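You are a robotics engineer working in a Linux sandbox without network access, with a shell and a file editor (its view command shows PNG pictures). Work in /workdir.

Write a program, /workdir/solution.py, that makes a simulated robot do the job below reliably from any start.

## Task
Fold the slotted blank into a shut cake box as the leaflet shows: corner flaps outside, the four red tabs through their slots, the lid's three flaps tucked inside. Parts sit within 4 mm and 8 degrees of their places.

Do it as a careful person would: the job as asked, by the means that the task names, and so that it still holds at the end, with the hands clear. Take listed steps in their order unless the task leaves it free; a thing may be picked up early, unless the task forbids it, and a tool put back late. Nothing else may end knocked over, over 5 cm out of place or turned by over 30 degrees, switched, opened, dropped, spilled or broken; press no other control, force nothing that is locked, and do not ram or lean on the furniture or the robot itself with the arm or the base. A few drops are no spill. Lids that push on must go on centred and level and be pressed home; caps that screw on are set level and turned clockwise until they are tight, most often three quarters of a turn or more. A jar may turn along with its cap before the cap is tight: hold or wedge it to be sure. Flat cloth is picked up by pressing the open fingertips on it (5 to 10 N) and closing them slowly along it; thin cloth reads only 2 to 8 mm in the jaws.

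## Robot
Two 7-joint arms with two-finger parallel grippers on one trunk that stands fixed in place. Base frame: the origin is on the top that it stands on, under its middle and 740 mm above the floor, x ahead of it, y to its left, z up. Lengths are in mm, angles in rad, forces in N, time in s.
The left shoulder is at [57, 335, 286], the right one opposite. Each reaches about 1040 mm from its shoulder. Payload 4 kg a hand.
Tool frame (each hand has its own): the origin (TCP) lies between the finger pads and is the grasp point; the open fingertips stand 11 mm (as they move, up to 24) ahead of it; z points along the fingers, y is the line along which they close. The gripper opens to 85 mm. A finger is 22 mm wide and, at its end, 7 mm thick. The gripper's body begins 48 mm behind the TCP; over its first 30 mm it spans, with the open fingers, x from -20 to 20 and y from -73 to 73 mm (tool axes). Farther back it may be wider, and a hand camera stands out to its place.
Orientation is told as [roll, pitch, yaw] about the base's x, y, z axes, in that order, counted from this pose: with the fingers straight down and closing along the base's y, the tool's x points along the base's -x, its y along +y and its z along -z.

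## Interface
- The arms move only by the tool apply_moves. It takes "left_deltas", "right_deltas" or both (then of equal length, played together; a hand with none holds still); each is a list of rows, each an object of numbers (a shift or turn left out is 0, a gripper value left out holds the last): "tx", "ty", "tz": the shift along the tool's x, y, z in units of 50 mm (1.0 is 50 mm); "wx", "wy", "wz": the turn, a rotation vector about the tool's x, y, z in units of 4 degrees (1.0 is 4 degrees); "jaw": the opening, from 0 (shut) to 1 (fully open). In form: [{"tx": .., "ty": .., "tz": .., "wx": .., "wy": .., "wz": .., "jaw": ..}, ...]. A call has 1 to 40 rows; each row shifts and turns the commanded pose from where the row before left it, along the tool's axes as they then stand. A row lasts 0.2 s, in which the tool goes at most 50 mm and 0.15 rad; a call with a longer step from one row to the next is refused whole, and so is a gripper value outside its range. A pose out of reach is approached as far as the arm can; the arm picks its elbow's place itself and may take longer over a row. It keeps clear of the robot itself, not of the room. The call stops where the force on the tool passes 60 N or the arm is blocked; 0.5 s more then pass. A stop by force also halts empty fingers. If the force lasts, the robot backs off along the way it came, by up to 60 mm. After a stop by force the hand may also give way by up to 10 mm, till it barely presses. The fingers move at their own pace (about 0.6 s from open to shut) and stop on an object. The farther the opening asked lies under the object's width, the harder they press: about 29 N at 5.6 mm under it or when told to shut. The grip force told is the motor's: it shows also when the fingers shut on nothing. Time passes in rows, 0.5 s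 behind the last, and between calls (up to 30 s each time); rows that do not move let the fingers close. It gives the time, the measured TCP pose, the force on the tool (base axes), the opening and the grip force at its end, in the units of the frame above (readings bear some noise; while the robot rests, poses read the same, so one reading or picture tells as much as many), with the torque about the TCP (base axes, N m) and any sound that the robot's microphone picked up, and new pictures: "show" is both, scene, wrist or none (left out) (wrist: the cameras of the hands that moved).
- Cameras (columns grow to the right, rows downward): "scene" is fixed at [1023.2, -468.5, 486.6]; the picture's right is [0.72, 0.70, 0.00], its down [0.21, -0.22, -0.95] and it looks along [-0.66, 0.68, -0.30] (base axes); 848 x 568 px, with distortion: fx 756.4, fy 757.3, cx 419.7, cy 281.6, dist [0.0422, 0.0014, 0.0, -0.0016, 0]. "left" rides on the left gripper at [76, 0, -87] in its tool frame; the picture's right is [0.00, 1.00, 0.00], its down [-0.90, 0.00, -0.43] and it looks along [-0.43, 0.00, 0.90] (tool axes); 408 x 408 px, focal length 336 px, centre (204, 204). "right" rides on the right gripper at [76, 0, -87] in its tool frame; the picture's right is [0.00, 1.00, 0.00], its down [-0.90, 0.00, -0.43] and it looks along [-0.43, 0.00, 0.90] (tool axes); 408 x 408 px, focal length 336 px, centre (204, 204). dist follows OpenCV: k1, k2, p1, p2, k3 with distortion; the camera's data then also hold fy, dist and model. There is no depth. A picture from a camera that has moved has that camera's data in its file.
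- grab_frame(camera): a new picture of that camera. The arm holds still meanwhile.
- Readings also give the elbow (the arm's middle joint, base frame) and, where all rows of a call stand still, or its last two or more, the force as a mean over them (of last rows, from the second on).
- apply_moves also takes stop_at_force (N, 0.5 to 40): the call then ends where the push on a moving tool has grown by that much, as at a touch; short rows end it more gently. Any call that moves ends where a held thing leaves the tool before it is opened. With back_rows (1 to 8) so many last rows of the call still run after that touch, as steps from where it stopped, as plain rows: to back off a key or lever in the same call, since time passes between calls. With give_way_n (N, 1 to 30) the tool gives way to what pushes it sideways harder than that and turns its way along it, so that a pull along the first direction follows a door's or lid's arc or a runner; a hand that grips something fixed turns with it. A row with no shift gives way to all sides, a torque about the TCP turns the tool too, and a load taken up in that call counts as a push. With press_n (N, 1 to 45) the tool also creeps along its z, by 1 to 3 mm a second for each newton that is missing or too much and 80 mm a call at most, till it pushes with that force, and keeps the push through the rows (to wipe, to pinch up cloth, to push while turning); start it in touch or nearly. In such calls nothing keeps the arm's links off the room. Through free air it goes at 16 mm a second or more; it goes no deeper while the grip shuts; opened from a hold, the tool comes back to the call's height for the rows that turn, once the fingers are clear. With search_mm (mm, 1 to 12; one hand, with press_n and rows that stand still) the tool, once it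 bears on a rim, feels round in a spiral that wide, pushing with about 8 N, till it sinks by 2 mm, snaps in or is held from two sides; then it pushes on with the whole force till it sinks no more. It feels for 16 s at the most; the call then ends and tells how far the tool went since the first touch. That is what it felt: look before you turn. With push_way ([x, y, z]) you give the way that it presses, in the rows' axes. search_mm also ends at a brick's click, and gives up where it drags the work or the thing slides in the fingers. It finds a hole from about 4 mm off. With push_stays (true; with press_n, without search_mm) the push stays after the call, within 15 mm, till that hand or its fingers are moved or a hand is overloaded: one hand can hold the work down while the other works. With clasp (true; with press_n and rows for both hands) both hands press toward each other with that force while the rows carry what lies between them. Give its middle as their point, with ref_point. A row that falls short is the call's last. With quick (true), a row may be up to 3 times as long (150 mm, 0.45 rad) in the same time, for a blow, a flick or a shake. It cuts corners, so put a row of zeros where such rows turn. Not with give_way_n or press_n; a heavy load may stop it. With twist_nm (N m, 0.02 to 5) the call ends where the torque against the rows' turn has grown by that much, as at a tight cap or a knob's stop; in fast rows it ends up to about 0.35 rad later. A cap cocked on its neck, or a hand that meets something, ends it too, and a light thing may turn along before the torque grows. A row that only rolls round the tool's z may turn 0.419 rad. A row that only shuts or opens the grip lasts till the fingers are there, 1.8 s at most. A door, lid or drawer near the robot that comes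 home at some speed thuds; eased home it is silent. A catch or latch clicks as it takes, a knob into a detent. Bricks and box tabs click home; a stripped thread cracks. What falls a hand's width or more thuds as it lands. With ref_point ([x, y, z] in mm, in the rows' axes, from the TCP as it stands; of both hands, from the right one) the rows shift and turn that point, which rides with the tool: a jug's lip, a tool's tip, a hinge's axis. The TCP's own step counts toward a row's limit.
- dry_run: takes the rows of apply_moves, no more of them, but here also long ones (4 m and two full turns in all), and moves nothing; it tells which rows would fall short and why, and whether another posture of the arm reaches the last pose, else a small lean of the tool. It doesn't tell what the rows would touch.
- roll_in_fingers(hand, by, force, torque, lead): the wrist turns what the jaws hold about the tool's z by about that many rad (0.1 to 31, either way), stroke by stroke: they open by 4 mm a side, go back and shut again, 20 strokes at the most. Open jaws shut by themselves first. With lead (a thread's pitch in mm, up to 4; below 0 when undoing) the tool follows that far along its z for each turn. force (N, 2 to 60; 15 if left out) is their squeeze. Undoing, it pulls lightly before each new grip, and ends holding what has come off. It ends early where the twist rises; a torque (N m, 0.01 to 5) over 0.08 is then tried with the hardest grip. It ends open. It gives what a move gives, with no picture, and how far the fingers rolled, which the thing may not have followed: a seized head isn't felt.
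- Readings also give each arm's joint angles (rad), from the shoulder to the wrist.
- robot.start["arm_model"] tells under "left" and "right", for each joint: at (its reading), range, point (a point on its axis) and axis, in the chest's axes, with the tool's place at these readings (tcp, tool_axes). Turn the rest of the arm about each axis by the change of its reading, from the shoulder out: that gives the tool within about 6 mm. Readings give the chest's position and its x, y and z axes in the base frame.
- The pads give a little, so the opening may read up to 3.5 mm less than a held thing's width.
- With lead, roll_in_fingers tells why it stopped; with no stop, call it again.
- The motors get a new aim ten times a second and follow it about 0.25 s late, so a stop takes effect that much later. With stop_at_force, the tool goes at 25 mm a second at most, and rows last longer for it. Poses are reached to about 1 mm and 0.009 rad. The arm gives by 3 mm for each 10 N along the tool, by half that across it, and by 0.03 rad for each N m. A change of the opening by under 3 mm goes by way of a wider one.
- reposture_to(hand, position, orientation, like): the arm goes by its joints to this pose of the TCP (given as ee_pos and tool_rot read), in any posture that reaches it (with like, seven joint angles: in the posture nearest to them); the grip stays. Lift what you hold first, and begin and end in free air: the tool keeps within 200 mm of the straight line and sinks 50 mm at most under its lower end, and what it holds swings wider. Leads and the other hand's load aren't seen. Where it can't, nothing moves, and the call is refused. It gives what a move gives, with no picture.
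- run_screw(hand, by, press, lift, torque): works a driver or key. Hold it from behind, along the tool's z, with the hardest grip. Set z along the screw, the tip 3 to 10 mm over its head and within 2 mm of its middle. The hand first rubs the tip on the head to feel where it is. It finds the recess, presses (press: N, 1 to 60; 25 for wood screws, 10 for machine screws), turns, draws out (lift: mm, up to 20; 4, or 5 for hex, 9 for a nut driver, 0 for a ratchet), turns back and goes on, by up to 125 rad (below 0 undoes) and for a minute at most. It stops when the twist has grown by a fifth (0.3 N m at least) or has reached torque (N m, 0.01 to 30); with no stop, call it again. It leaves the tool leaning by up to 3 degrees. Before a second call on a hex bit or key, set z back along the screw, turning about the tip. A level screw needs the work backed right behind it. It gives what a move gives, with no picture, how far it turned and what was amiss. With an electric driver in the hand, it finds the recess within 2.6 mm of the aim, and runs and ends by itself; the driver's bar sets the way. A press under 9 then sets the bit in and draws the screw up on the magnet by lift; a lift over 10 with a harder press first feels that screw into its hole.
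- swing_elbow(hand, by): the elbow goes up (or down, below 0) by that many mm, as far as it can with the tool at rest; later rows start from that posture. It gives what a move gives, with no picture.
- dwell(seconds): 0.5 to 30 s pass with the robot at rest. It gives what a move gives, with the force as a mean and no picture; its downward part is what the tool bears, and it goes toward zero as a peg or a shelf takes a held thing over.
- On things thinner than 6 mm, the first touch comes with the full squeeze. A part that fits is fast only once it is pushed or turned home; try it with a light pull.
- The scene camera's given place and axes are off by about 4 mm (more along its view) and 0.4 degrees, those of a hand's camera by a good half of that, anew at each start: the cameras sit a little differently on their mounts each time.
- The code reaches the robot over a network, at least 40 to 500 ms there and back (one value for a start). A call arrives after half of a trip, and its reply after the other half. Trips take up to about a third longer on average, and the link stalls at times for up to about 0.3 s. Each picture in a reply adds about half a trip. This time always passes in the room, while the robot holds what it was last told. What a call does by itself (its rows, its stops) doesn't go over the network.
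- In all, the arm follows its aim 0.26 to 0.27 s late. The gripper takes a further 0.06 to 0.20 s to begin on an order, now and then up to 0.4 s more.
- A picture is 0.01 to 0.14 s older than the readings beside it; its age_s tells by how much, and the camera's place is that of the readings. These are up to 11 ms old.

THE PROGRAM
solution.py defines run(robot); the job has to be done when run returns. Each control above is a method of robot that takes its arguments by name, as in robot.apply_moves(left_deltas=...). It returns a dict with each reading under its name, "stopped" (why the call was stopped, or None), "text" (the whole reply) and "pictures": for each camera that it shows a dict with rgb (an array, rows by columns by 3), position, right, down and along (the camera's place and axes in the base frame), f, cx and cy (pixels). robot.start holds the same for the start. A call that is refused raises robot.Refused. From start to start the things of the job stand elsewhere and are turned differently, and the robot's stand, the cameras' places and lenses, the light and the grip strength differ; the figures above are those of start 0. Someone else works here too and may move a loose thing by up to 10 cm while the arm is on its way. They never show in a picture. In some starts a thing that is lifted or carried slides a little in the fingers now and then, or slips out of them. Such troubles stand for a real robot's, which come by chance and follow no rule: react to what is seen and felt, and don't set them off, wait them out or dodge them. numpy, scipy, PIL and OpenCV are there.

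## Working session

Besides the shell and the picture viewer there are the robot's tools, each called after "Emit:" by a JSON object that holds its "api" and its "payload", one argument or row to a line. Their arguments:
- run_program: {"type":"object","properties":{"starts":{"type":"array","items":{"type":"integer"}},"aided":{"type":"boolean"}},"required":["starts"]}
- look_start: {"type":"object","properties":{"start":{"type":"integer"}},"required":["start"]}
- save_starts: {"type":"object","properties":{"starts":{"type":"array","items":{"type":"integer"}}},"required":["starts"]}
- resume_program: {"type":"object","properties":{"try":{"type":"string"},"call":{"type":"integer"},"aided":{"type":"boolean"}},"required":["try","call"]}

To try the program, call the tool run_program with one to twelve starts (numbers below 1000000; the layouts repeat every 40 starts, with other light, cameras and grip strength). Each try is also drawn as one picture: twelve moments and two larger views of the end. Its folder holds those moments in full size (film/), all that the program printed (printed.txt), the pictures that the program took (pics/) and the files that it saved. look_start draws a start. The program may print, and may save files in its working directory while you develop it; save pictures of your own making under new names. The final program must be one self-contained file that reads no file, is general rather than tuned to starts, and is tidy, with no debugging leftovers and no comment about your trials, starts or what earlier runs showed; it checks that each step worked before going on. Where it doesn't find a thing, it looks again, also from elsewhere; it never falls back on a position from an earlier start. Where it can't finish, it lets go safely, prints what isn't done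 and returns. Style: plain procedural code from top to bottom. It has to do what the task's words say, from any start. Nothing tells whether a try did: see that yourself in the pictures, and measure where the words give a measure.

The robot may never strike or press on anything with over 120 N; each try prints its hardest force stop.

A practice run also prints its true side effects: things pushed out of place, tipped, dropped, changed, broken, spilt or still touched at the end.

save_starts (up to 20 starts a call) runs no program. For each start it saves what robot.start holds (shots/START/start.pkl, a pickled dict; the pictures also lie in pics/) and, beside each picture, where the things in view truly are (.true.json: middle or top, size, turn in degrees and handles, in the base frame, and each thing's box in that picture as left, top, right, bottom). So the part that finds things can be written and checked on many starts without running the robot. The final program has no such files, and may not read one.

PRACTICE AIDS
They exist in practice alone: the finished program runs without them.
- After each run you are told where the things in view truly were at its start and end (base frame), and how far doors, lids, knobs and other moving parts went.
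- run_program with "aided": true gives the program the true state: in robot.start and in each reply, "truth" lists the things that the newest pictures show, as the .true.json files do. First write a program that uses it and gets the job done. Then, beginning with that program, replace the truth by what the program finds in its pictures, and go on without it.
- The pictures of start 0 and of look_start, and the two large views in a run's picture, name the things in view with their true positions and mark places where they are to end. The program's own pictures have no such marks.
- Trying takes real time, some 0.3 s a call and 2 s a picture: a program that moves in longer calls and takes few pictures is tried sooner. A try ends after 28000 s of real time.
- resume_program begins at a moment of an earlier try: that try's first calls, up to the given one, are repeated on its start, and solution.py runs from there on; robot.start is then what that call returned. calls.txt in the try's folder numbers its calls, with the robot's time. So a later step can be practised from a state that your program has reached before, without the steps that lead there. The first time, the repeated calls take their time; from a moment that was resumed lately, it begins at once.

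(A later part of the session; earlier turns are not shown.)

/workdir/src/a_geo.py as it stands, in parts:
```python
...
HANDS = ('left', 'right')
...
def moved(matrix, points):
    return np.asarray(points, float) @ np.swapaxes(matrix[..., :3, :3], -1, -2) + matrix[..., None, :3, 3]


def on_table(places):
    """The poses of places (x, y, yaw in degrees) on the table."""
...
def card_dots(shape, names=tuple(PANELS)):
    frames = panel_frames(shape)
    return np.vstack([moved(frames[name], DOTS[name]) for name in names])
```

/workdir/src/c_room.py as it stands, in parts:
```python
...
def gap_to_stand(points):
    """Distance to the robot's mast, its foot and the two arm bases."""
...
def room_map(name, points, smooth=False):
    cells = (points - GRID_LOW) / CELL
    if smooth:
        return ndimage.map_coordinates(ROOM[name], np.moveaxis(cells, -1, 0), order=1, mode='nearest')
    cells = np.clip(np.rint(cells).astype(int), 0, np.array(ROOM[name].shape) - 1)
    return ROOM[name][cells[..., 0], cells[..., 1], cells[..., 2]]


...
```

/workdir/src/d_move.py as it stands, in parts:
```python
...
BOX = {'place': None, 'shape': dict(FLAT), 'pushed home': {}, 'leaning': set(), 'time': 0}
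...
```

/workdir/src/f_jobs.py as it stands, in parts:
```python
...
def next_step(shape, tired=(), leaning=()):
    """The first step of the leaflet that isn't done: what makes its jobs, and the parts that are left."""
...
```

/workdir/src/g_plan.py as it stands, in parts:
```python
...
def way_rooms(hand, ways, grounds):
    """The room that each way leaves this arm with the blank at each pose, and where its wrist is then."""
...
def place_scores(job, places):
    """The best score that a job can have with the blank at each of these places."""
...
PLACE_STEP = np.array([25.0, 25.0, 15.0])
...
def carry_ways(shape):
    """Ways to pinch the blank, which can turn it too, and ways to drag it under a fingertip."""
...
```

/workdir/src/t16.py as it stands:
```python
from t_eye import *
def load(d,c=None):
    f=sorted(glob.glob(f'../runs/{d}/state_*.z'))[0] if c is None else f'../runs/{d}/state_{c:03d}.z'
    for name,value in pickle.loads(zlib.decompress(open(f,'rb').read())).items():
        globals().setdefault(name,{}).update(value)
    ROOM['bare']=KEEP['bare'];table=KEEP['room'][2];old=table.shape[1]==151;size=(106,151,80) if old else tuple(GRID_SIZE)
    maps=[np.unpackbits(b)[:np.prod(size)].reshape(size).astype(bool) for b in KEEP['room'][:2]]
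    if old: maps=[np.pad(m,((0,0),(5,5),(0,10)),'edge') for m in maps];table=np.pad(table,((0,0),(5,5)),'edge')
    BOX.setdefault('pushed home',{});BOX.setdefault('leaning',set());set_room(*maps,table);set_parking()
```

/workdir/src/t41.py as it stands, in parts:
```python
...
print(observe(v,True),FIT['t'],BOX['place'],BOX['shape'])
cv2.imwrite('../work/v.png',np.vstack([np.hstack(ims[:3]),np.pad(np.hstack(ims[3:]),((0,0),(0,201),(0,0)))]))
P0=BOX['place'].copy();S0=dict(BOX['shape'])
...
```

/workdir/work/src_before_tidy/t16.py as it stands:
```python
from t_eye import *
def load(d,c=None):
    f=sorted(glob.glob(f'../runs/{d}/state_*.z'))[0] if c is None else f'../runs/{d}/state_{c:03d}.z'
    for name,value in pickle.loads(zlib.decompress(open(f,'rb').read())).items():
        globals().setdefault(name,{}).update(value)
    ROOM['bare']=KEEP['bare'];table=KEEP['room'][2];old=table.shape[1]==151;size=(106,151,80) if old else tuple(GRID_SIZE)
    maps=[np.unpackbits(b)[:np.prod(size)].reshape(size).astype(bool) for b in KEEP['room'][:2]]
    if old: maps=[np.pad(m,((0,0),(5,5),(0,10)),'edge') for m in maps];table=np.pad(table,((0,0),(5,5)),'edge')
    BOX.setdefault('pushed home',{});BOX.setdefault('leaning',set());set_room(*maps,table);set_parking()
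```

```bash
cd /workdir/src; cat > t44.py <<'E'
from t16 import *
import t_eye
G=t_eye.__dict__
exec(open('i_run.py').read(),G)
np.set_printoptions(linewidth=220,precision=1,suppress=True)
load(sys.argv[1],int(sys.argv[2]) if len(sys.argv)>2 else None)
shape,place=BOX['shape'],BOX['place'];print(place)
places=place+PLACE_STEP*np.moveaxis(np.mgrid[-3:8,-12:6,0:1],0,-1)[:,:,0]
dots=card_dots(shape)[::3];rests=np.array([(x,y,0.) for x in(-30,30) for y in(-20,100)])
g=on_table(places);d=moved(g,dots);stand=gap_to_stand(d)-10
print('things');print(((room_map('things',d).min(-1)-4)/20)[::-1,::-1].clip(-9,9))
print('table');print(((room_map('table',moved(g,rests)).min(-1)-4)/15)[::-1,::-1].clip(-9,9))
ways=carry_ways(shape)
for hand in HANDS:
    r=way_rooms(hand,ways,g.reshape(-1,4,4))[0].max(1).reshape(places.shape[:2]);print(hand);print(r[::-1,::-1])
make,parts=next_step(BOX['shape']);jobs=[make(dict(BOX['shape']),p) for p in parts]
for j in jobs: print(place_scores(j,places.reshape(-1,3)).reshape(places.shape[:2])[::-1,::-1])
E
python t44.py 050_start1003 19; python t44.py 046_start83 | head -50; head -30 ../runs/046_start83/log.txt; head -30 ../runs/050_start1003/log.txt
```

```text
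posture left -25 True [385. 140. 320.] [-0.3  0.2 -0.9] 0.9
posture right 0 False [ 325. -260.  320.] [-0.4  0.  -0.9] 2.1
[ 231.  -321.9  221.4]
things
[[-8.  -6.8 -6.7 -6.7 -6.5 -5.9 -5.1 -4.1 -3.5 -3.2 -2.6 -1.8 -1.8 -2.8 -3.5 -4.6 -5.3 -6.3]
 [-7.8 -6.6 -6.1 -5.8 -5.2 -5.  -4.3 -3.5 -3.1 -2.2 -2.1 -1.5 -1.1 -1.8 -2.8 -3.5 -4.6 -5.3]
 [-7.4 -6.7 -5.5 -4.7 -4.2 -3.6 -3.5 -2.7 -2.6 -2.  -1.5 -1.1 -0.4 -1.1 -1.8 -2.8 -3.5 -4.6]
 [-6.5 -5.7 -4.7 -4.  -3.2 -2.5 -2.7 -2.5 -1.8 -1.8 -0.7 -0.4 -0.4  0.1 -1.1 -1.8 -2.8 -3.5]
 [-5.7 -5.2 -4.  -3.3 -2.4 -2.  -2.  -2.  -1.5 -0.9 -0.4 -0.4 -0.4 -0.4 -0.4 -1.1 -1.8 -2.8]
 [-4.3 -4.  -3.3 -2.4 -1.5 -1.5 -1.1 -1.4 -0.7 -0.4  0.1  0.1 -0.4  0.1 -0.4  0.1 -1.1 -1.8]
 [-3.3 -3.  -3.1 -2.2 -1.1 -0.4 -0.4  0.1 -0.4 -0.4  0.1  0.1 -0.4  0.1 -0.4 -0.4  0.1 -1.1]
 [-2.  -2.  -2.  -2.  -0.9  0.1  0.1 -0.4  0.1 -0.4 -0.4  0.1 -0.4  0.1 -0.4 -0.4 -0.4 -0.4]
 [-1.4 -1.4 -1.4 -1.8 -0.4 -0.4 -0.4 -0.4 -0.4  0.3 -0.4 -0.4  0.1  0.1  0.1  0.1 -0.4 -0.4]
 [-0.4 -0.4 -0.4 -0.4 -0.4 -0.4  0.1  0.1 -0.4 -0.4  0.3 -0.4  0.1 -0.4  0.1  0.1 -0.4 -0.4]
 [ 0.7  0.8  0.6 -0.4 -0.4  0.1 -0.4  0.1  0.1 -0.4 -0.4  0.1 -0.4  0.1  0.1 -0.4 -0.4 -0.4]]
table
[[ 9.   9.   9.   9.   9.   9.   9.   9.   9.   9.   9.   9.   8.4  6.9  6.   4.6  3.7  2.2]
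 [ 9.   9.   9.   9.   9.   9.   9.   9.   9.   9.   9.   9.   9.   7.9  6.9  5.5  4.6  3.2]
 [ 9.   9.   9.   9.   9.   9.   9.   9.   9.   9.   9.   9.   9.   8.4  7.4  6.   5.1  3.7]
 [ 9.   9.   9.   9.   9.   9.   9.   9.   9.   9.   9.   9.   8.4  6.9  6.   4.6  3.7  2.2]
 [ 9.   9.   9.   9.   9.   9.   9.   9.   9.   9.   9.   8.4  7.4  6.   5.1  3.7  2.7  1.3]
 [ 9.   9.   9.   9.   9.   9.   9.   9.   9.   9.   8.4  6.9  6.   4.6  3.7  2.2  1.3  0.1]
 [ 9.   9.   9.   9.   9.   9.   9.   9.   9.   8.4  7.4  6.   5.1  3.7  2.7  1.3  0.3 -0.9]
 [ 9.   9.   9.   9.   9.   9.   9.   9.   8.4  6.9  6.   4.6  3.7  2.2  1.3  0.1 -0.9 -2.3]
 [ 9.   9.   9.   9.   9.   9.   9.   8.4  7.4  6.   5.1  3.7  2.7  1.3  0.3 -0.9 -1.8 -3.3]
 [ 9.   9.   9.   9.   9.   9.   8.4  6.9  6.   4.6  3.7  2.2  1.3  0.1 -0.9 -2.3 -3.3 -4.6]
 [ 9.   9.   9.   9.   9.   8.4  7.4  6.   5.1  3.7  2.7  1.3  0.3 -0.9 -1.8 -3.3 -4.2 -5.6]]
left
[[-0.4 -0.7 -0.9 -0.3 -0.2 -0.6 -0.8 -0.4 -0.1 -0.2 -1.3 -1.3 -1.  -1.  -1.  -1.  -1.  -1. ]
 [-0.4 -0.8 -0.1 -0.5 -0.5 -0.5 -0.1 -0.3 -0.3 -1.2 -1.3 -1.3 -1.3 -1.  -1.  -1.  -1.  -1. ]
 [-0.5 -0.5 -0.3 -0.3 -0.3 -0.5 -0.1 -0.1 -0.1 -0.9 -1.  -1.1 -1.1 -1.3 -1.  -1.  -1.  -1. ]
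 [-0.5 -0.1 -0.1  0.   0.2 -0.1 -0.1 -0.2  0.2 -0.2 -0.5 -1.2 -1.3 -1.3 -1.3 -1.  -1.  -1. ]
 [-0.1  0.3  0.6  0.6  0.5  0.5  0.5  0.  -0.5 -0.9 -1.3 -1.3 -1.3 -1.3 -1.3 -1.3 -1.  -1. ]
 [ 0.7  0.7  0.6  0.6  0.6  0.5  0.5 -0.1 -0.5 -1.2 -1.3 -1.3 -1.3 -1.3 -1.3 -1.3 -1.3 -1. ]
 [ 0.6  0.6  0.5  0.5  0.5  0.3  0.2 -0.4 -1.3 -1.3 -1.3 -1.3 -1.3 -1.3 -1.3 -1.3 -1.3 -1. ]
 [ 0.6  0.6  0.6  0.5  0.5 -0.1 -0.2 -0.5 -1.3 -1.3 -1.3 -1.3 -1.3 -1.3 -1.3 -1.3 -1.  -1. ]
 [ 0.6  0.6  0.6  0.3  0.1 -0.4 -1.3 -1.3 -1.3 -1.3 -1.3 -1.3 -1.3 -1.3 -1.3 -1.  -1.  -1. ]
 [ 0.5  0.5  0.6  0.5  0.2 -0.5 -0.7 -1.  -1.1 -0.7 -0.5 -0.7 -1.3 -1.3 -1.  -1.  -1.  -1. ]
 [ 0.6  0.6  0.6  0.6  0.5  0.3  0.  -0.2 -0.4 -0.2  0.1 -0.1 -1.3 -1.  -1.  -1.  -1.  -1. ]]
right
[[-0.4 -0.3 -0.2 -0.  -1.2 -0.4 -0.8  0.1  0.6 -0.   0.7  0.9  0.3 -0.1 -0.  -0.2  0.5  1.2]
 [-0.  -0.2 -0.1 -0.1 -0.  -0.2 -0.1  0.2  1.   0.5 -0.   0.5  1.2  0.3 -0.2  0.1  0.1  0.6]
 [-0.1 -0.  -0.  -0.3 -0.2 -0.  -0.7 -0.3  0.4  1.1  0.6  0.1  0.8  0.9  0.  -0.2  0.1  0. ]
 [-0.3 -0.1  0.1  0.2  0.3 -0.2 -0.1 -0.1 -0.1  0.5  1.2  0.6  0.6  1.2  0.9  0.3  0.3  0.3]
 [-0.1  0.3 -0.1 -0.  -0.  -0.1 -0.1 -0.  -0.1 -0.2  0.7  1.2  0.6  0.5  1.2  0.9  0.6  0.6]
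 [ 0.7  0.3  0.  -0.2 -0.1 -0.  -0.1 -0.1 -0.2 -0.1  0.4  0.9  1.2  0.6  0.7  1.2  1.2  0.7]
 [ 1.  -0.  -0.1 -0.1 -0.2 -0.2 -0.1 -0.  -0.4  0.  -0.1  0.4  1.   1.2  0.6  0.7  1.3  1. ]
 [ 0.5 -0.5 -0.3 -0.4 -0.   0.4  0.4 -0.  -0.3 -0.1  0.1  0.4  0.4  0.9  1.2  0.8  1.2  1.4]
 [ 0.2 -0.   0.2  0.4  0.4 -0.2 -0.4 -0.2 -0.  -0.3  0.   0.4  0.8  0.4  1.2  1.1  1.2 -1. ]
 [ 0.   0.   0.8  0.6  0.1 -0.4 -0.6 -0.1 -0.2 -0.   0.3  0.6  1.2  0.4  0.8  1.6  1.7 -1. ]
 [ 0.4  0.7  0.1 -0.3 -0.2 -0.1 -0.  -0.2 -0.6  0.3  0.8  0.6  1.2  0.6  1.2 -1.  -1.  -1. ]]
[[-1.  -1.  -1.  -1.  -1.  -1.  -1.  -1.  -1.  -1.  -1.  -1.  -1.  -1.  -1.  -1.  -1.  -1. ]
 [-1.  -1.  -1.  -1.  -1.  -1.  -1.  -1.  -1.  -1.  -1.  -1.  -1.  -1.  -1.  -1.  -1.  -1. ]
 [-1.  -1.  -1.  -1.  -1.  -1.  -1.  -1.  -1.  -1.  -1.  -1.  -1.  -1.  -1.  -1.  -1.  -1. ]
 [-1.  -1.  -1.  -1.  -1.  -1.  -1.  -1.  -1.  -1.  -1.  -1.  -1.  -1.  -1.  -1.  -1.  -1. ]
 [-1.  -1.  -1.  -1.  -1.  -1.  -1.  -1.  -1.  -1.  -1.  -1.  -1.  -1.  -1.  -1.  -1.  -1. ]
 [-1.  -1.  -1.  -1.  -1.  -1.  -1.  -1.  -1.  -1.  -1.  -1.  -1.  -1.  -1.  -1.  -1.  -1. ]
 [-1.  -1.  -1.  -1.  -1.  -1.  -1.  -1.  -1.  -1.  -1.  -1.  -1.  -1.  -1.  -1.  -1.  -1. ]
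 [-1.  -1.  -1.  -1.  -1.  -1.  -1.  -1.  -1.  -1.  -1.  -1.  -1.  -1.  -1.  -1.  -1.  -1. ]
 [-1.  -1.  -1.  -1.  -1.  -1.  -1.  -1.  -1.  -1.  -1.  -1.  -1.  -1.  -1.  -1.  -1.  -1. ]
 [-1.  -1.  -1.  -1.  -1.  -1.  -1.  -1.  -1.  -1.  -1.  -1.  -1.  -1.  -1.  -1.  -1.  -1. ]
 [ 0.8  0.5 -1.  -1.  -1.  -1.  -1.  -1.  -1.  -1.  -1.  -1.  -1.  -1.  -1.  -1.  -1.  -1. ]]
[[-1.  -1.  -1.  -1.  -1.  -1.  -1.  -1.  -1.  -1.  -1.  -1.  -1.  -1.  -1.  -1.  -1.  -1. ]
 [-1.  -1.  -1.  -1.  -1.  -1.  -1.  -1.  -1.  -1.  -1.  -1.  -1.  -1.  -1.  -1.  -1.  -1. ]
 [-1.  -1.  -1.  -1.  -1.  -1.  -1.  -1.  -1.  -1.  -1.  -1.  -1.  -1.  -1.  -1.  -1.  -1. ]
 [-1.  -1.  -1.  -1.  -1.  -1.  -1.  -1.  -1.  -1.  -1.  -1.  -1.  -1.  -1.  -1.  -1.  -1. ]
 [-1.  -1.  -1.  -1.  -1.  -1.  -1.  -1.  -1.  -1.  -1.  -1.  -1.  -1.  -1.  -1.  -1.  -1. ]
 [-1.  -1.  -1.  -1.  -1.  -1.  -1.  -1.  -1.  -1.  -1.  -1.  -1.  -1.  -1.  -1.  -1.  -1. ]
 [-1.  -1.  -1.  -1.  -1.  -1.  -1.  -1.  -1.  -1.  -1.  -1.  -1.  -1.  -1.  -1.  -1.  -1. ]
 [-1.  -1.  -1.  -1.  -1.  -1.  -1.  -1.  -1.  -1.  -1.  -1.  -1.  -1.  -1.  -1.  -1.  -1. ]
 [-1.  -1.  -1.  -1.  -1.  -1.  -1.  -1.  -1.  -1.  -1.  -1.  -1.  -1.  -1.  -1.  -1.  -1. ]
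 [-1.  -1.  -1.  -1.  -1.  -1.  -1.  -1.  -1.  -1.  -1.  -1.   0.5 -1.  -1.  -1.  -1.  -1. ]
 [-1.  -1.  -1.  -1.  -1.  -1.  -1.  -1.  -1.  -1.  -1.  -1.  -1.  -1.  -1.  -1.  -1.  -1. ]]
posture left -25 True [385. 140. 320.] [-0.3  0.2 -0.9] 0.8
posture right 0 False [ 325. -260.  320.] [-0.4  0.  -0.9] 2.0
[ 231.4 -321.3  221.5]
things
[[-7.1 -6.4 -6.1 -5.7 -6.1 -5.2 -4.7 -3.7 -3.3 -2.4 -2.  -1.2 -2.1 -2.8 -3.9 -4.6 -5.6 -6.3]
 [-7.1 -6.4 -5.8 -5.5 -4.9 -4.1 -3.5 -2.6 -2.  -1.5 -0.8 -0.4 -1.1 -1.8 -2.8 -3.5 -4.6 -5.3]
 [-7.1 -6.4 -5.3 -4.6 -4.  -3.3 -2.6 -2.  -1.5 -0.7 -0.4 -0.4 -0.4 -1.1 -2.1 -2.8 -3.9 -4.6]
 [-5.9 -5.4 -4.4 -3.9 -3.  -2.6 -1.7 -1.1 -0.7 -0.4 -0.4 -0.4 -0.4  0.1 -1.1 -1.8 -2.8 -3.5]
 [-5.  -4.5 -3.6 -3.  -2.3 -1.8 -1.2 -0.7 -0.4  0.1 -0.4  0.1 -0.4 -0.4 -0.4 -1.1 -2.1 -2.8]
 [-4.  -3.3 -2.6 -2.  -1.2 -0.8 -0.4 -0.4  0.1 -0.4 -0.4  0.1 -0.4 -0.4 -0.4  0.1 -1.1 -1.8]
 [-3.1 -2.6 -1.8 -1.5 -0.7 -0.4 -0.4 -0.4 -0.4 -0.4 -0.4  0.1  0.1  0.1 -0.4 -0.4 -0.4 -1.1]
 [-1.8 -1.5 -0.8 -0.4  0.3  0.3  0.1 -0.4  0.3 -0.4  0.1  0.1  0.1  0.1 -0.4 -0.4 -0.4 -0.4]
 [-1.1 -0.4 -0.4 -0.4  0.1 -0.4 -0.4 -0.4  0.1  0.3 -0.4  0.1  0.1  0.1 -0.4  0.1 -0.4 -0.4]
 [-0.4 -0.4 -0.4  0.1 -0.4 -0.4  0.3 -0.4  0.1  0.1  0.1 -0.4  0.3 -0.4  0.1  0.1 -0.4 -0.4]
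 [ 0.8  0.8  0.6  0.1 -0.4  0.1 -0.4  0.3 -0.4 -0.4  0.1  0.1 -0.4  0.3  0.1 -0.4 -0.4  0.3]]
table
[[ 9.   9.   9.   9.   9.   9.   9.   9.   9.   9.   9.   8.8  7.9  6.5  5.5  4.1  3.2  1.8]
 [ 9.   9.   9.   9.   9.   9.   9.   9.   9.   9.   9.   9.   9.   7.9  6.9  5.5  4.6  3.2]
 [ 9.   9.   9.   9.   9.   9.   9.   9.   9.   9.   9.   9.   9.   8.8  7.9  6.5  5.5  4.1]
 [ 9.   9.   9.   9.   9.   9.   9.   9.   9.   9.   9.   9.   9.   7.9  6.9  5.5  4.6  3.2]
 [ 9.   9.   9.   9.   9.   9.   9.   9.   9.   9.   9.   8.8  7.9  6.5  5.5  4.1  3.2  1.8]
 [ 9.   9.   9.   9.   9.   9.   9.   9.   9.   9.   9.   7.9  6.9  5.5  4.6  3.2  2.2  0.9]
 [ 9.   9.   9.   9.   9.   9.   9.   9.   9.   8.8  7.9  6.5  5.5  4.1  3.2  1.8  0.9 -0.6]
 [ 9.   9.   9.   9.   9.   9.   9.   9.   9.   7.9  6.9  5.5  4.6  3.2  2.2  0.9  0.1 -1.4]
 [ 9.   9.   9.   9.   9.   9.   9.   8.8  7.9  6.5  5.5  4.1  3.2  1.8  0.9 -0.6 -1.4 -2.8]
 [ 9.   9.   9.   9.   9.   9.   9.   7.9  6.9  5.5  4.6  3.2  2.2  0.9  0.1 -1.4 -2.3 -3.7]
 [ 9.   9.   9.   9.   9.   8.8  7.9  6.5  5.5  4.1  3.2  1.8  0.9 -0.6 -1.4 -2.8 -3.7 -5.1]]
left
[[-0.4 -0.7 -0.9 -0.3 -0.2 -0.6 -0.8 -0.4 -0.1 -0.2 -1.3 -1.3 -1.  -1.  -1.  -1.  -1.  -1. ]
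 [-0.4 -0.8 -0.1 -0.4 -0.5 -0.5 -0.1 -0.3 -0.3 -1.2 -1.2 -1.2 -1.3 -1.  -1.  -1.  -1.  -1. ]
 [-0.5 -0.5 -0.3 -0.3 -0.3 -0.5 -0.1 -0.1 -0.1 -0.4 -0.2 -0.3 -0.8 -1.3 -1.  -1.  -1.  -1. ]
 [-0.3 -0.1  0.   0.   0.2 -0.1 -0.1 -0.2  0.2 -0.2 -0.5 -1.  -1.3 -1.3 -1.3 -1.  -1.  -1. ]
 [ 0.1  0.5  0.6  0.6  0.5  0.5  0.4  0.2 -0.2 -0.6 -1.  -1.3 -1.3 -1.3 -1.3 -1.3 -1.  -1. ]
 [ 0.7  0.7  0.6  0.6  0.6  0.5  0.5  0.2 -0.5 -1.2 -1.3 -1.3 -1.3 -1.3 -1.3 -1.3 -1.3 -1. ]
 [ 0.6  0.6  0.5  0.5  0.5  0.3  0.2 -0.4 -1.3 -1.3 -1.3 -1.3 -1.3 -1.3 -1.3 -1.3 -1.3 -1.3]
 [ 0.6  0.6  0.6  0.5  0.5  0.2 -0.2 -0.5 -1.3 -1.3 -1.3 -1.3 -1.3 -1.3 -1.3 -1.3 -1.3 -1. ]
 [ 0.6  0.6  0.6  0.3  0.2 -0.4 -1.1 -1.3 -1.3 -1.3 -1.3 -0.9 -1.3 -1.3 -1.3 -1.3 -1.  -1. ]
 [ 0.6  0.6  0.6  0.5  0.2 -0.5 -0.7 -1.  -1.1 -0.9 -0.5 -0.3 -1.3 -1.3 -1.3 -1.  -1.  -1. ]
 [ 0.7  0.6  0.6  0.6  0.5  0.3  0.  -0.2 -0.4 -0.2  0.1  0.3 -1.3 -1.3 -1.  -1.  -1.  -1. ]]
right
[[-0.4 -0.3 -0.2 -0.  -1.4 -0.4  0.2  1.4  0.9  1.2  1.3  1.6  1.6  1.6  1.6  2.   2.   1.6]
 [-0.  -0.2 -0.1 -0.1 -0.  -0.1  0.6  1.2  1.4  1.2  1.2  1.5  1.5  1.6  1.6  2.   2.   2. ]
 [-0.1 -0.  -0.  -0.  -0.2  0.4  1.1  1.2  1.6  1.6  1.4  1.2  1.2  2.   2.   1.6  2.   2. ]
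 [-0.3  0.1  0.4  0.2  0.3  0.8  1.5  1.5  1.6  1.6  1.6  1.6  1.6  1.5  1.7  2.   1.6  2. ]
 [ 0.1  0.6 -0.1 -0.   0.1  1.1  1.6  1.6  1.6  1.6  1.6  1.8  2.   2.   1.6  2.   2.   1.6]
 [ 1.   0.3  0.1 -0.1  0.6  1.6  1.6  1.6  1.6  1.6  2.   1.6  2.   2.   2.   1.8  2.   2. ]
 [ 1.  -0.4 -0.1 -0.1  0.4  1.1  1.4  1.6  1.6  1.9  2.   2.   1.6  2.   2.   2.   2.   2. ]
 [ 0.5 -0.1 -0.2 -0.4  0.5  1.1  0.9  1.7  2.   2.   1.8  2.   2.   1.6  2.   2.   2.   2. ]
 [ 0.2  0.6  0.6  0.4  0.7  1.   1.2  1.4  1.7  2.   2.   2.   2.   2.   1.6  2.   2.   1.9]
 [ 1.   1.4  1.2  0.6  0.4  0.3  0.9  1.2  1.1  2.   2.   2.   2.   2.   2.   1.9  1.9 -1. ]
  0    0 room 3 views, origin in table frame [-248.  -88.    0.] yaw 46
  0    0 posture left -25 True [385. 140. 320.] [-0.3  0.2 -0.9] 0.8
  0    0 posture right 0 False [ 325. -260.  320.] [-0.4  0.  -0.9] 0.8
 10   55       leg left off 0.13 [ 0.01 -0.04  0.13 -0.02 -0.06  0.01  0.11] None
 21  101       candidate [ 231. -321.  221.] 0 263
 21  101       candidate [ 247. -321.  263.] 0 -74
 21  101       candidate [ 282. -421.   36.] 0 -95
 21  101     see <genexpr> scene ok 106/121 clash 0.04 shift [ 1.3 -5.3 -0.3] err [ 1.3 -0.3  0.3] 
 21  101     see <genexpr> right ok 73/110 clash 0.00 shift [-1.1  1.7 -0.2] err [0.2 1.5 0.1] 
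 21  101     see <genexpr> right ok 140/166 clash 0.01 shift [ 0.2 -0.8  0. ] err [0.4 0.7 0.1] 
 21  101     see <genexpr> right ok 24/40 clash 0.01 shift [-0.1  0.   0. ] err [0.4 0.7 0.1] 
 21  101 room 10 views, origin in table frame [-248.  -96.    0.] yaw 45
 21  101 posture left -25 True [385. 140. 320.] [-0.3  0.2 -0.9] 0.8
 21  101 posture right 0 False [ 325. -260.  320.] [-0.4  0.  -0.9] 2.0
 21  101 STATE [ 231. -321.  221.] t0 fw12 bw0 l0 tf16 lw15 ldf15 flcf10 flt16 blcf10 blt16 rw15 rdf14 frcf10 frt16 brcf10 brt16 real 163
 21  101  TRUE [ 231. -322. -139.   -0.] fw12 bw-0 l-0 tf16 lw14 ldf14 flcf10 flt16 blcf10 blt16 rw14 rdf14 frcf10 brcf10 brt16
 21  101 carry right drag [ 231. -321.  221.] -> [ 131. -171.  221.]
 25  140     see aim right ok 108/116 clash 0.00 shift [ 0.1 -0.  -0. ] err [0.4 0.6 0. ] 
 26  143   way right base [ 10. -35.   2.] [ 0.4 -0.  -0.9] F [-2.  0. 14.]
 29  153     see inspect right ok 95/99 clash 0.00 shift [  5.5 -12.1  -0.5] err [0.8 1.4 0. ] 
 32  159     see take_stock scene ok 171/178 clash 0.02 shift [-0.3 -0.5 -0.1] err [ 0.6  0.9 -0.1] 
 32  159 STATE [ 137. -184.  221.] t0 fw12 bw0 l0 tf15 lw14 ldf14 flcf11 flt16 blcf11 blt16 rw15 rdf14 frcf11 frt16 brcf11 brt17 real 234
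 32  159  TRUE [ 136. -185. -139.    0.] fw12 bw0 l-0 tf16 lw14 ldf14 flcf10 flt16 blcf10 blt16 rw14 rdf14 frcf10 frt16 brcf10 brt16
 35  171     see calibrate left ok 275/311 clash 0.00 shift [ 0.2  0.2 -0.1] err [ 0.7  1.1 -0.2] 
 37  182     see calibrate left ok 133/164 clash 0.00 shift [-0.3 -0.5  0. ] err [ 0.4  0.6 -0.2] 
 39  188     see calibrate left ok 310/328 clash 0.00 shift [-0.1  0.2 -0.1] err [ 0.3  0.8 -0.3] 
 42  205     see calibrate left ok 172/173 clash 0.00 shift [ 0.  -0.1 -0. ] err [ 0.3  0.6 -0.3] 
 43  211       leg left off 0.12 [ 0.01 -0.02  0.12 -0.01 -0.03  0.02  0.1 ] None
 44  213       leg left off 0.10 [-0.   -0.03  0.1  -0.02 -0.02  0.02  0.09] None
 47  224     see calibrate right ok 287/308 clash 0.00 shift [-0.  -0.   0.2] err [ 0.4  0.6 -0.1] 
  0    0 room 3 views, origin in table frame [-248.  -96.    0.] yaw 45
  0    0 posture left -25 True [385. 140. 320.] [-0.3  0.2 -0.9] 0.8
  0    0 posture right 0 False [ 325. -260.  320.] [-0.4  0.  -0.9] 0.8
 11   60       leg left off 0.11 [ 0.   -0.03  0.11 -0.02 -0.03  0.02  0.09] None
 19   95       candidate [ 231. -322.  221.] 0 334
 19   95       candidate [ 223. -314.  254.] 0 -84
 19   95       candidate [ 230. -318.  198.] 0 -145
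 19   95     see <genexpr> scene ok 141/160 clash 0.04 shift [ 0.1 -0.5 -0.3] err [0.1 4.5 0.3] 
 19   95     see <genexpr> right ok 74/116 clash 0.00 shift [-0.  -3.4 -0.3] err [0.  1.1 0. ] 
 19   95     see <genexpr> right ok 134/162 clash 0.01 shift [ 0.2 -0.9  0. ] err [0.2 0.2 0.1] 
 19   95     see <genexpr> right ok 31/48 clash 0.00 shift [-0.3 -0.1 -0.1] err [-0.1  0.1 -0. ] 
 19   95 room 10 views, origin in table frame [-248. -104.    0.] yaw 45
 19   95 posture left -25 True [385. 140. 320.] [-0.3  0.2 -0.9] 0.9
 19   95 posture right 0 False [ 325. -260.  320.] [-0.4  0.  -0.9] 2.1
 19   95 STATE [ 231. -322.  221.] t0 fw13 bw0 l0 tf16 lw15 ldf15 flcf9 flt17 blcf9 blt16 rw14 rdf14 frcf10 frt16 brcf10 brt16 real 173
 19   95  TRUE [ 231. -322. -139.   -0.] fw12 bw-0 l-0 tf16 lw14 ldf14 flcf10 flt16 blcf10 blt16 rw14 rdf14 frcf10 brcf10 brt16
 19   95 end t0 fw13 bw0 l0 tf16 lw15 ldf15 flcf9 flt17 blcf9 blt16 rw14 rdf14 frcf10 frt16 brcf10 brt16
```

```bash
cd /workdir/src; python - <<'E'
import cv2,numpy as np
a=[cv2.imread(f'../runs/{d}/map2.png') for d in ('046_start83','050_start1003','050_start1083')]
s=cv2.imread('../runs/050_start1003/pics/'+sorted(__import__('os').listdir('../runs/050_start1003/pics'))[-1].replace('.json','.png'))
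print([x.shape for x in a],None if s is None else s.shape)
top=np.hstack(a)
import glob
f=sorted(glob.glob('../runs/050_start1003/pics/*scene*.png')+glob.glob('../runs/050_start1003/pics/*scene*.jpg'));print(f)
s=cv2.imread(f[-1]);s=cv2.copyMakeBorder(s,0,0,0,top.shape[1]-s.shape[1],0)
cv2.imwrite('../work/v.png',np.vstack([top,s]))
E
```

```text
[(318, 483, 3), (318, 483, 3), (318, 483, 3)] (568, 848, 3)
['../runs/050_start1003/pics/000_scene.png', '../runs/050_start1003/pics/029_scene.png']
```

View /workdir/work/v.png

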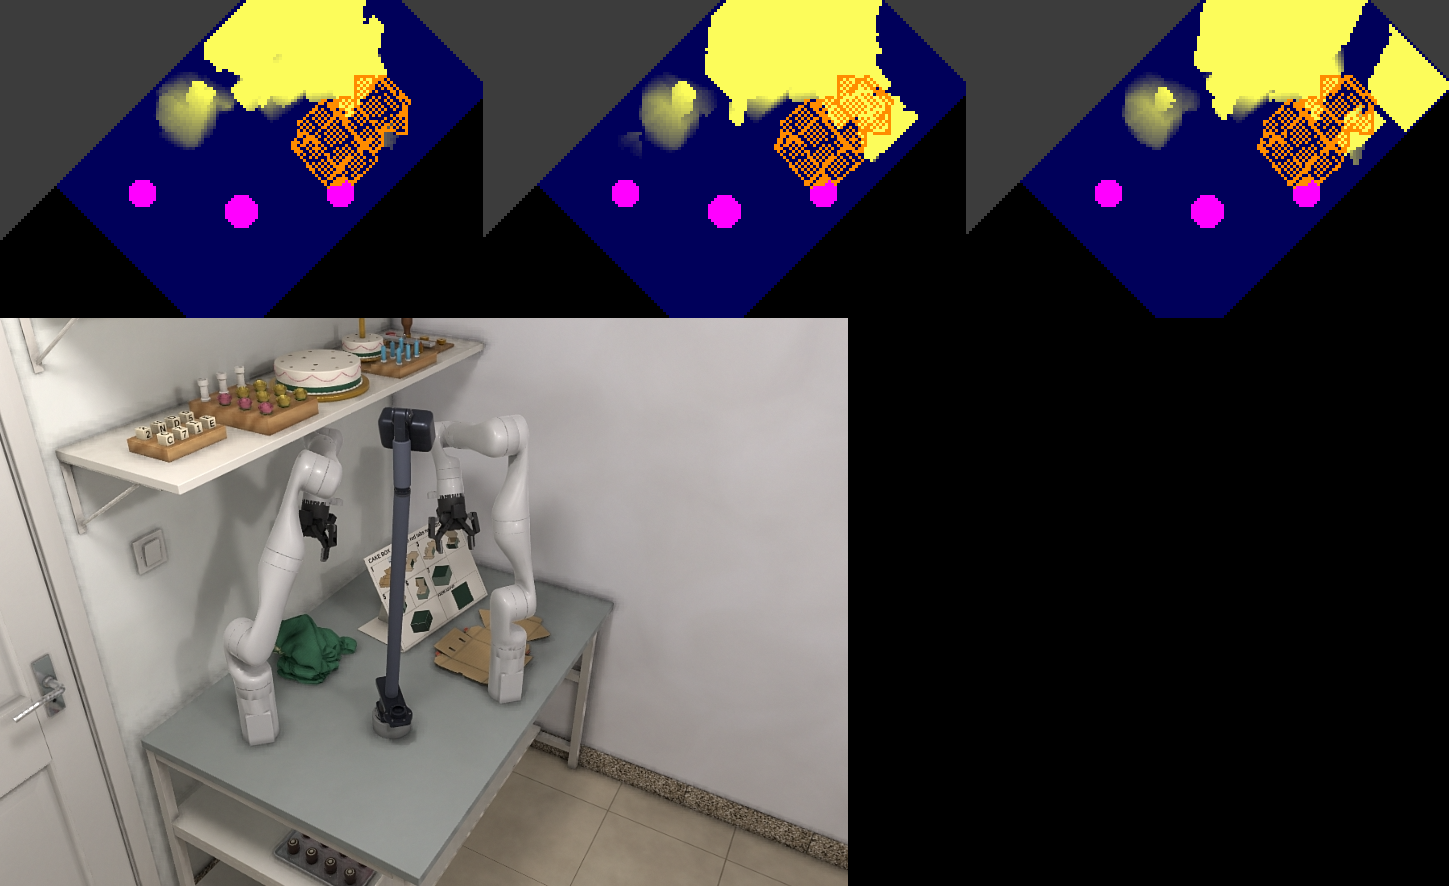

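```bash
cd /workdir/src; cat f_jobs.py; grep -n "in doubt" *.py | grep -v "^t"
```

```text
# ---------------------------------------------------------------- the jobs

BASE_SPOTS = [(x, y, 2) for x in (-32, 0, 32) for y in (-38, 0, 38)]
BACK_SPOTS = [(x, 100, 2) for x in (-40, 0, 40)]
LID_SPOTS = [(x, y, 2) for x in (-38, 0, 38) for y in (190, 226)]
ROOF_SPOTS = [(x, 88, 124) for x in (-45, 0, 45)]
BASE_RESTS = [(x, y, 0) for x in (-50, 50) for y in (-45, 45)]
BACK_RESTS = [(x, y, 0) for x in (-60, 60) for y in (45, 120)]
LID_RESTS = BACK_RESTS + [(x, 240, 0) for x in (-60, 60)]


def blend(shape, other, share):
    return {name: angle + share * (other[name] - angle) for name, angle in shape.items()}


def make_job(shape, changes, work, hold, rests, shift=(0, 0, 0)):
    """A job with its usable ways, the card's shape after it, and the gaps between its two hands."""
    after = {**shape, **changes}
    work, hold = ([way for way in ways if way['room'] > 0] for ways in (work, hold))
    dots = [moved(on_table(np.multiply(share, shift)), card_dots(blend(shape, after, share)))
            for share in (0, 0.3, 0.6, 1)]
    job = {'work': work, 'hold': hold, 'changes': changes, 'after': after, 'shift': shift,
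           'rests': np.array(rests, float), 'dots': thinned(np.vstack(dots), 25)}
    if work and hold:
        holding = np.array([hand_balls(way['keys'][-1], way['path'][-1][1]) for way in hold], 'f4')
        job['pairs'] = np.array([(np.min([gap_between(holding, hand_balls(tool, way['opening']).astype('f4'))
                                          for tool in way['keys']], 0) - 4) / 20 for way in work])
    return job


def roof_holds(shapes, cost=0.0):
    return press_ways(shapes, 'front wall', ROOF_SPOTS, cost, ROOF_PUSH)


def swept(shape, panel, goal):
    return [{**shape, panel: angle} for angle in np.linspace(shape[panel], goal, 5)]


def side_wall_job(shape, wall):
    linger = 12 + 25 * (shape[wall] > 70)
    work = fold_ways(shape, wall, (-38, 0, 38), 66.3, 165, 92, (9, 11), (0, 10, 20, -10), linger=linger)
    shapes = swept(shape, wall, 166)
    hold = press_ways(shapes, 'base', BASE_SPOTS) + press_ways(shapes, 'back wall', BACK_SPOTS, 0.15)
    return make_job(shape, {wall: 92}, work, hold, BASE_RESTS + [(0, 100, 0)])


def tab_job(shape, tab):
    end, side, _ = tab.split()
    rests = BASE_RESTS + [(85 * SIDES[side], -80 if end == 'front' else 80, 0)]
    return make_job(shape, {tab: 83}, tab_ways(shape, f'{end} {side}'), press_ways([shape], 'base', BASE_SPOTS), rests)


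def loosen_flap_job(shape, flap):
    touched = [flap.replace('corner flap', 'tab'), 'back wall']
    manners = (43, (0, -8, 6), (-16, 0)), (41, (0, -8, 6), (16,)), (43, (0, -8), (-32,)), (39, (0, -8), (32,))
    work = [way for spot, backs, asides in manners
            for way in fold_ways(shape, flap, (spot,), 30, 100, 52, (6, 8), backs, asides, touched=touched, linger=4)]
    return make_job(shape, {flap: 52}, work, press_ways([shape], 'base', BASE_SPOTS), BASE_RESTS + BACK_RESTS)


def front_corner_job(shape, flap):
    side = flap.split()[1]
    if shape['front wall'] > 80 and max(shape[flap], shape['lid']) > 40:
        return push_home_job(shape, flap)
    hold = press_ways(swept(shape, 'front wall', 90), 'base', BASE_SPOTS)
    return make_job(shape, {'front wall': 90, flap: 90}, wrap_ways(shape, side), hold, BASE_RESTS)


def push_home_job(shape, flap):
    work = flap_ways(shape, flap.removesuffix(' corner flap'))
    if shape['tipped']:
        return make_job(shape, {flap: 90}, work, roof_holds([shape]), BACK_RESTS)
    hold = rim_ways(shape) if shape['lid'] > 60 else press_ways([shape], 'base', BASE_SPOTS)
    return make_job(shape, {flap: 90}, work, hold, BASE_RESTS)


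def back_corner_job(shape, flap):
    """The tray is tipped on to its back wall, so that the table holds that wall square.
    That is only done where a hand can take the tipped tray away again."""
    side, tipped = flap.split()[1], {**shape, 'tipped': 90, 'back wall': 90}
    if shape['back wall'] > 80 and not shape['tipped']:
        return push_home_job(shape, flap)
    work = fold_ways({**tipped, flap: min(shape[flap], 75)}, flap, (36,), 30, 90, 100, (10, 12), (32, 24, 42),
                     squeeze=(0, 0, 0, 4), touched=[f'back {side} tab', f'{side} wall', 'back wall'], linger=1,
                     press=-HOME_PUSH * SIDES[side] * X)
    if shape['tipped'] == 90:
        return make_job(shape, {flap: 90}, work, roof_holds([shape]), BACK_RESTS)
    rests = LID_RESTS + [(0, -10, 0)]
    first = make_job(shape, {}, tipping_ways(shape), press_ways([tipped], 'lid', LID_SPOTS), rests)
    return {**make_job(shape, {'tipped': 90, 'back wall': 90, flap: 90}, work, first['work'], rests),
            'first': first, 'exits': [way for way in carry_ways(tipped) if way['turns']]}


def lid_flap_job(shape, flap):
    if flap == 'tuck flap':
        work = fold_ways(shape, flap, (-35, 0, 35), 19, 164, 92, (5, 5), (0, -8))
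    else:
        work = fold_ways(shape, flap, (62,), 60, 164, 92, (9, 14), (0, 10, 20, -10), strokes=2)
    shapes = swept(shape, flap, 166)
    hold = press_ways(shapes, 'lid', LID_SPOTS) + roof_holds(shapes, 0.2)
    return make_job(shape, {flap: 86 if flap == 'tuck flap' else 94}, work, hold, LID_RESTS)


def set_down_job(shape, manner):
    """The tray goes back on to its base. Meanwhile its back crease may swing round and slide toward the lid."""
    swing, slide = manner
    motion = [((*((61 + share * slide) * Y - turn(Z, share * swing) @ (61 * Y))[:2], share * swing),
               {**shape, 'tipped': 90 * (1 - share)}) for share in np.linspace(0, 1, 13)]
    hold = [way for wall in SIDE_WALLS for way in pinch_ways(shape, wall, (-15, 0, 15, 25), (15, 25, 35, 45), motion)]
    rests = np.vstack([moved(on_table(motion[-1][0]), BASE_RESTS), BACK_RESTS])
    return {**make_job(shape, {'tipped': 0}, [], hold, rests, motion[-1][0]), 'checks': FRONT_FLAPS + BACK_FLAPS}


def upright_job(shape, wall):
    """A side wall that leans in a little would catch its dust flap. A pinch sets it upright."""
    return make_job(shape, {wall: 90}, [], pinch_ways(shape, wall, (-20, 0, 15), (-36, -18, 0, 18, 36)), BASE_RESTS)


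def lid_job(shape, _):
    """The holding fingertip also guides the tuck flap in past the rim, and then makes room."""
    job = make_job(shape, {'lid': 90}, lid_ways(shape), rim_ways(shape), BASE_RESTS)
    return {**job, 'holder leaves first': True, 'checks': FRONT_FLAPS + BACK_FLAPS}


def next_step(shape, tired=(), leaning=()):
    """The first step of the leaflet that isn't done: what makes its jobs, and the parts that are left."""
    def under(names, angle):
        return [name for name in names if shape[name] < angle]

    walls_down, lid_down = shape['back wall'] < 80, shape['tipped'] > 0 or shape['back wall'] < 80
    at_rest = shape['tipped'] in (0, 90)
    tabs = [flap.replace('corner flap', 'tab') for flap in under(FRONT_FLAPS + BACK_FLAPS, 25)]
    steps = [(side_wall_job, shape['front wall'] < 80 and under(SIDE_WALLS, 86)),
             (tab_job, under(tabs, 68)),
             (loosen_flap_job, walls_down and under(BACK_FLAPS, 40)),
             (front_corner_job, at_rest and under(FRONT_FLAPS, 78)),
             (back_corner_job, under(BACK_FLAPS, 78) or not at_rest and BACK_FLAPS),
             (push_home_job, tired),
             (lid_flap_job, lid_down and under(['left dust flap', 'right dust flap'], 91) + under(['tuck flap'], 80)),
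             (set_down_job, shape['tipped'] and list(itertools.product((0, -35, 35), (0, 80)))),
             (upright_job, leaning),
             (lid_job, under(['lid'], 85))]
    return next(((make, parts) for make, parts in steps if parts), (None, []))
c_room.py:6:ROOM = {'screens': np.zeros((0, 3)), 'in doubt': False}
c_room.py:34:    stand, ROOM['in doubt'] = gap_to_stand(GRID), False
d_move.py:39:            ROOM['in doubt'] = bool(reply['stopped'])
d_move.py:161:        ROOM['in doubt'] = True
h_look.py:174:    """With the hands parked, finds the blank again and looks at every crease that is still in doubt."""
i_run.py:191:    if ROOM['in doubt']:
```

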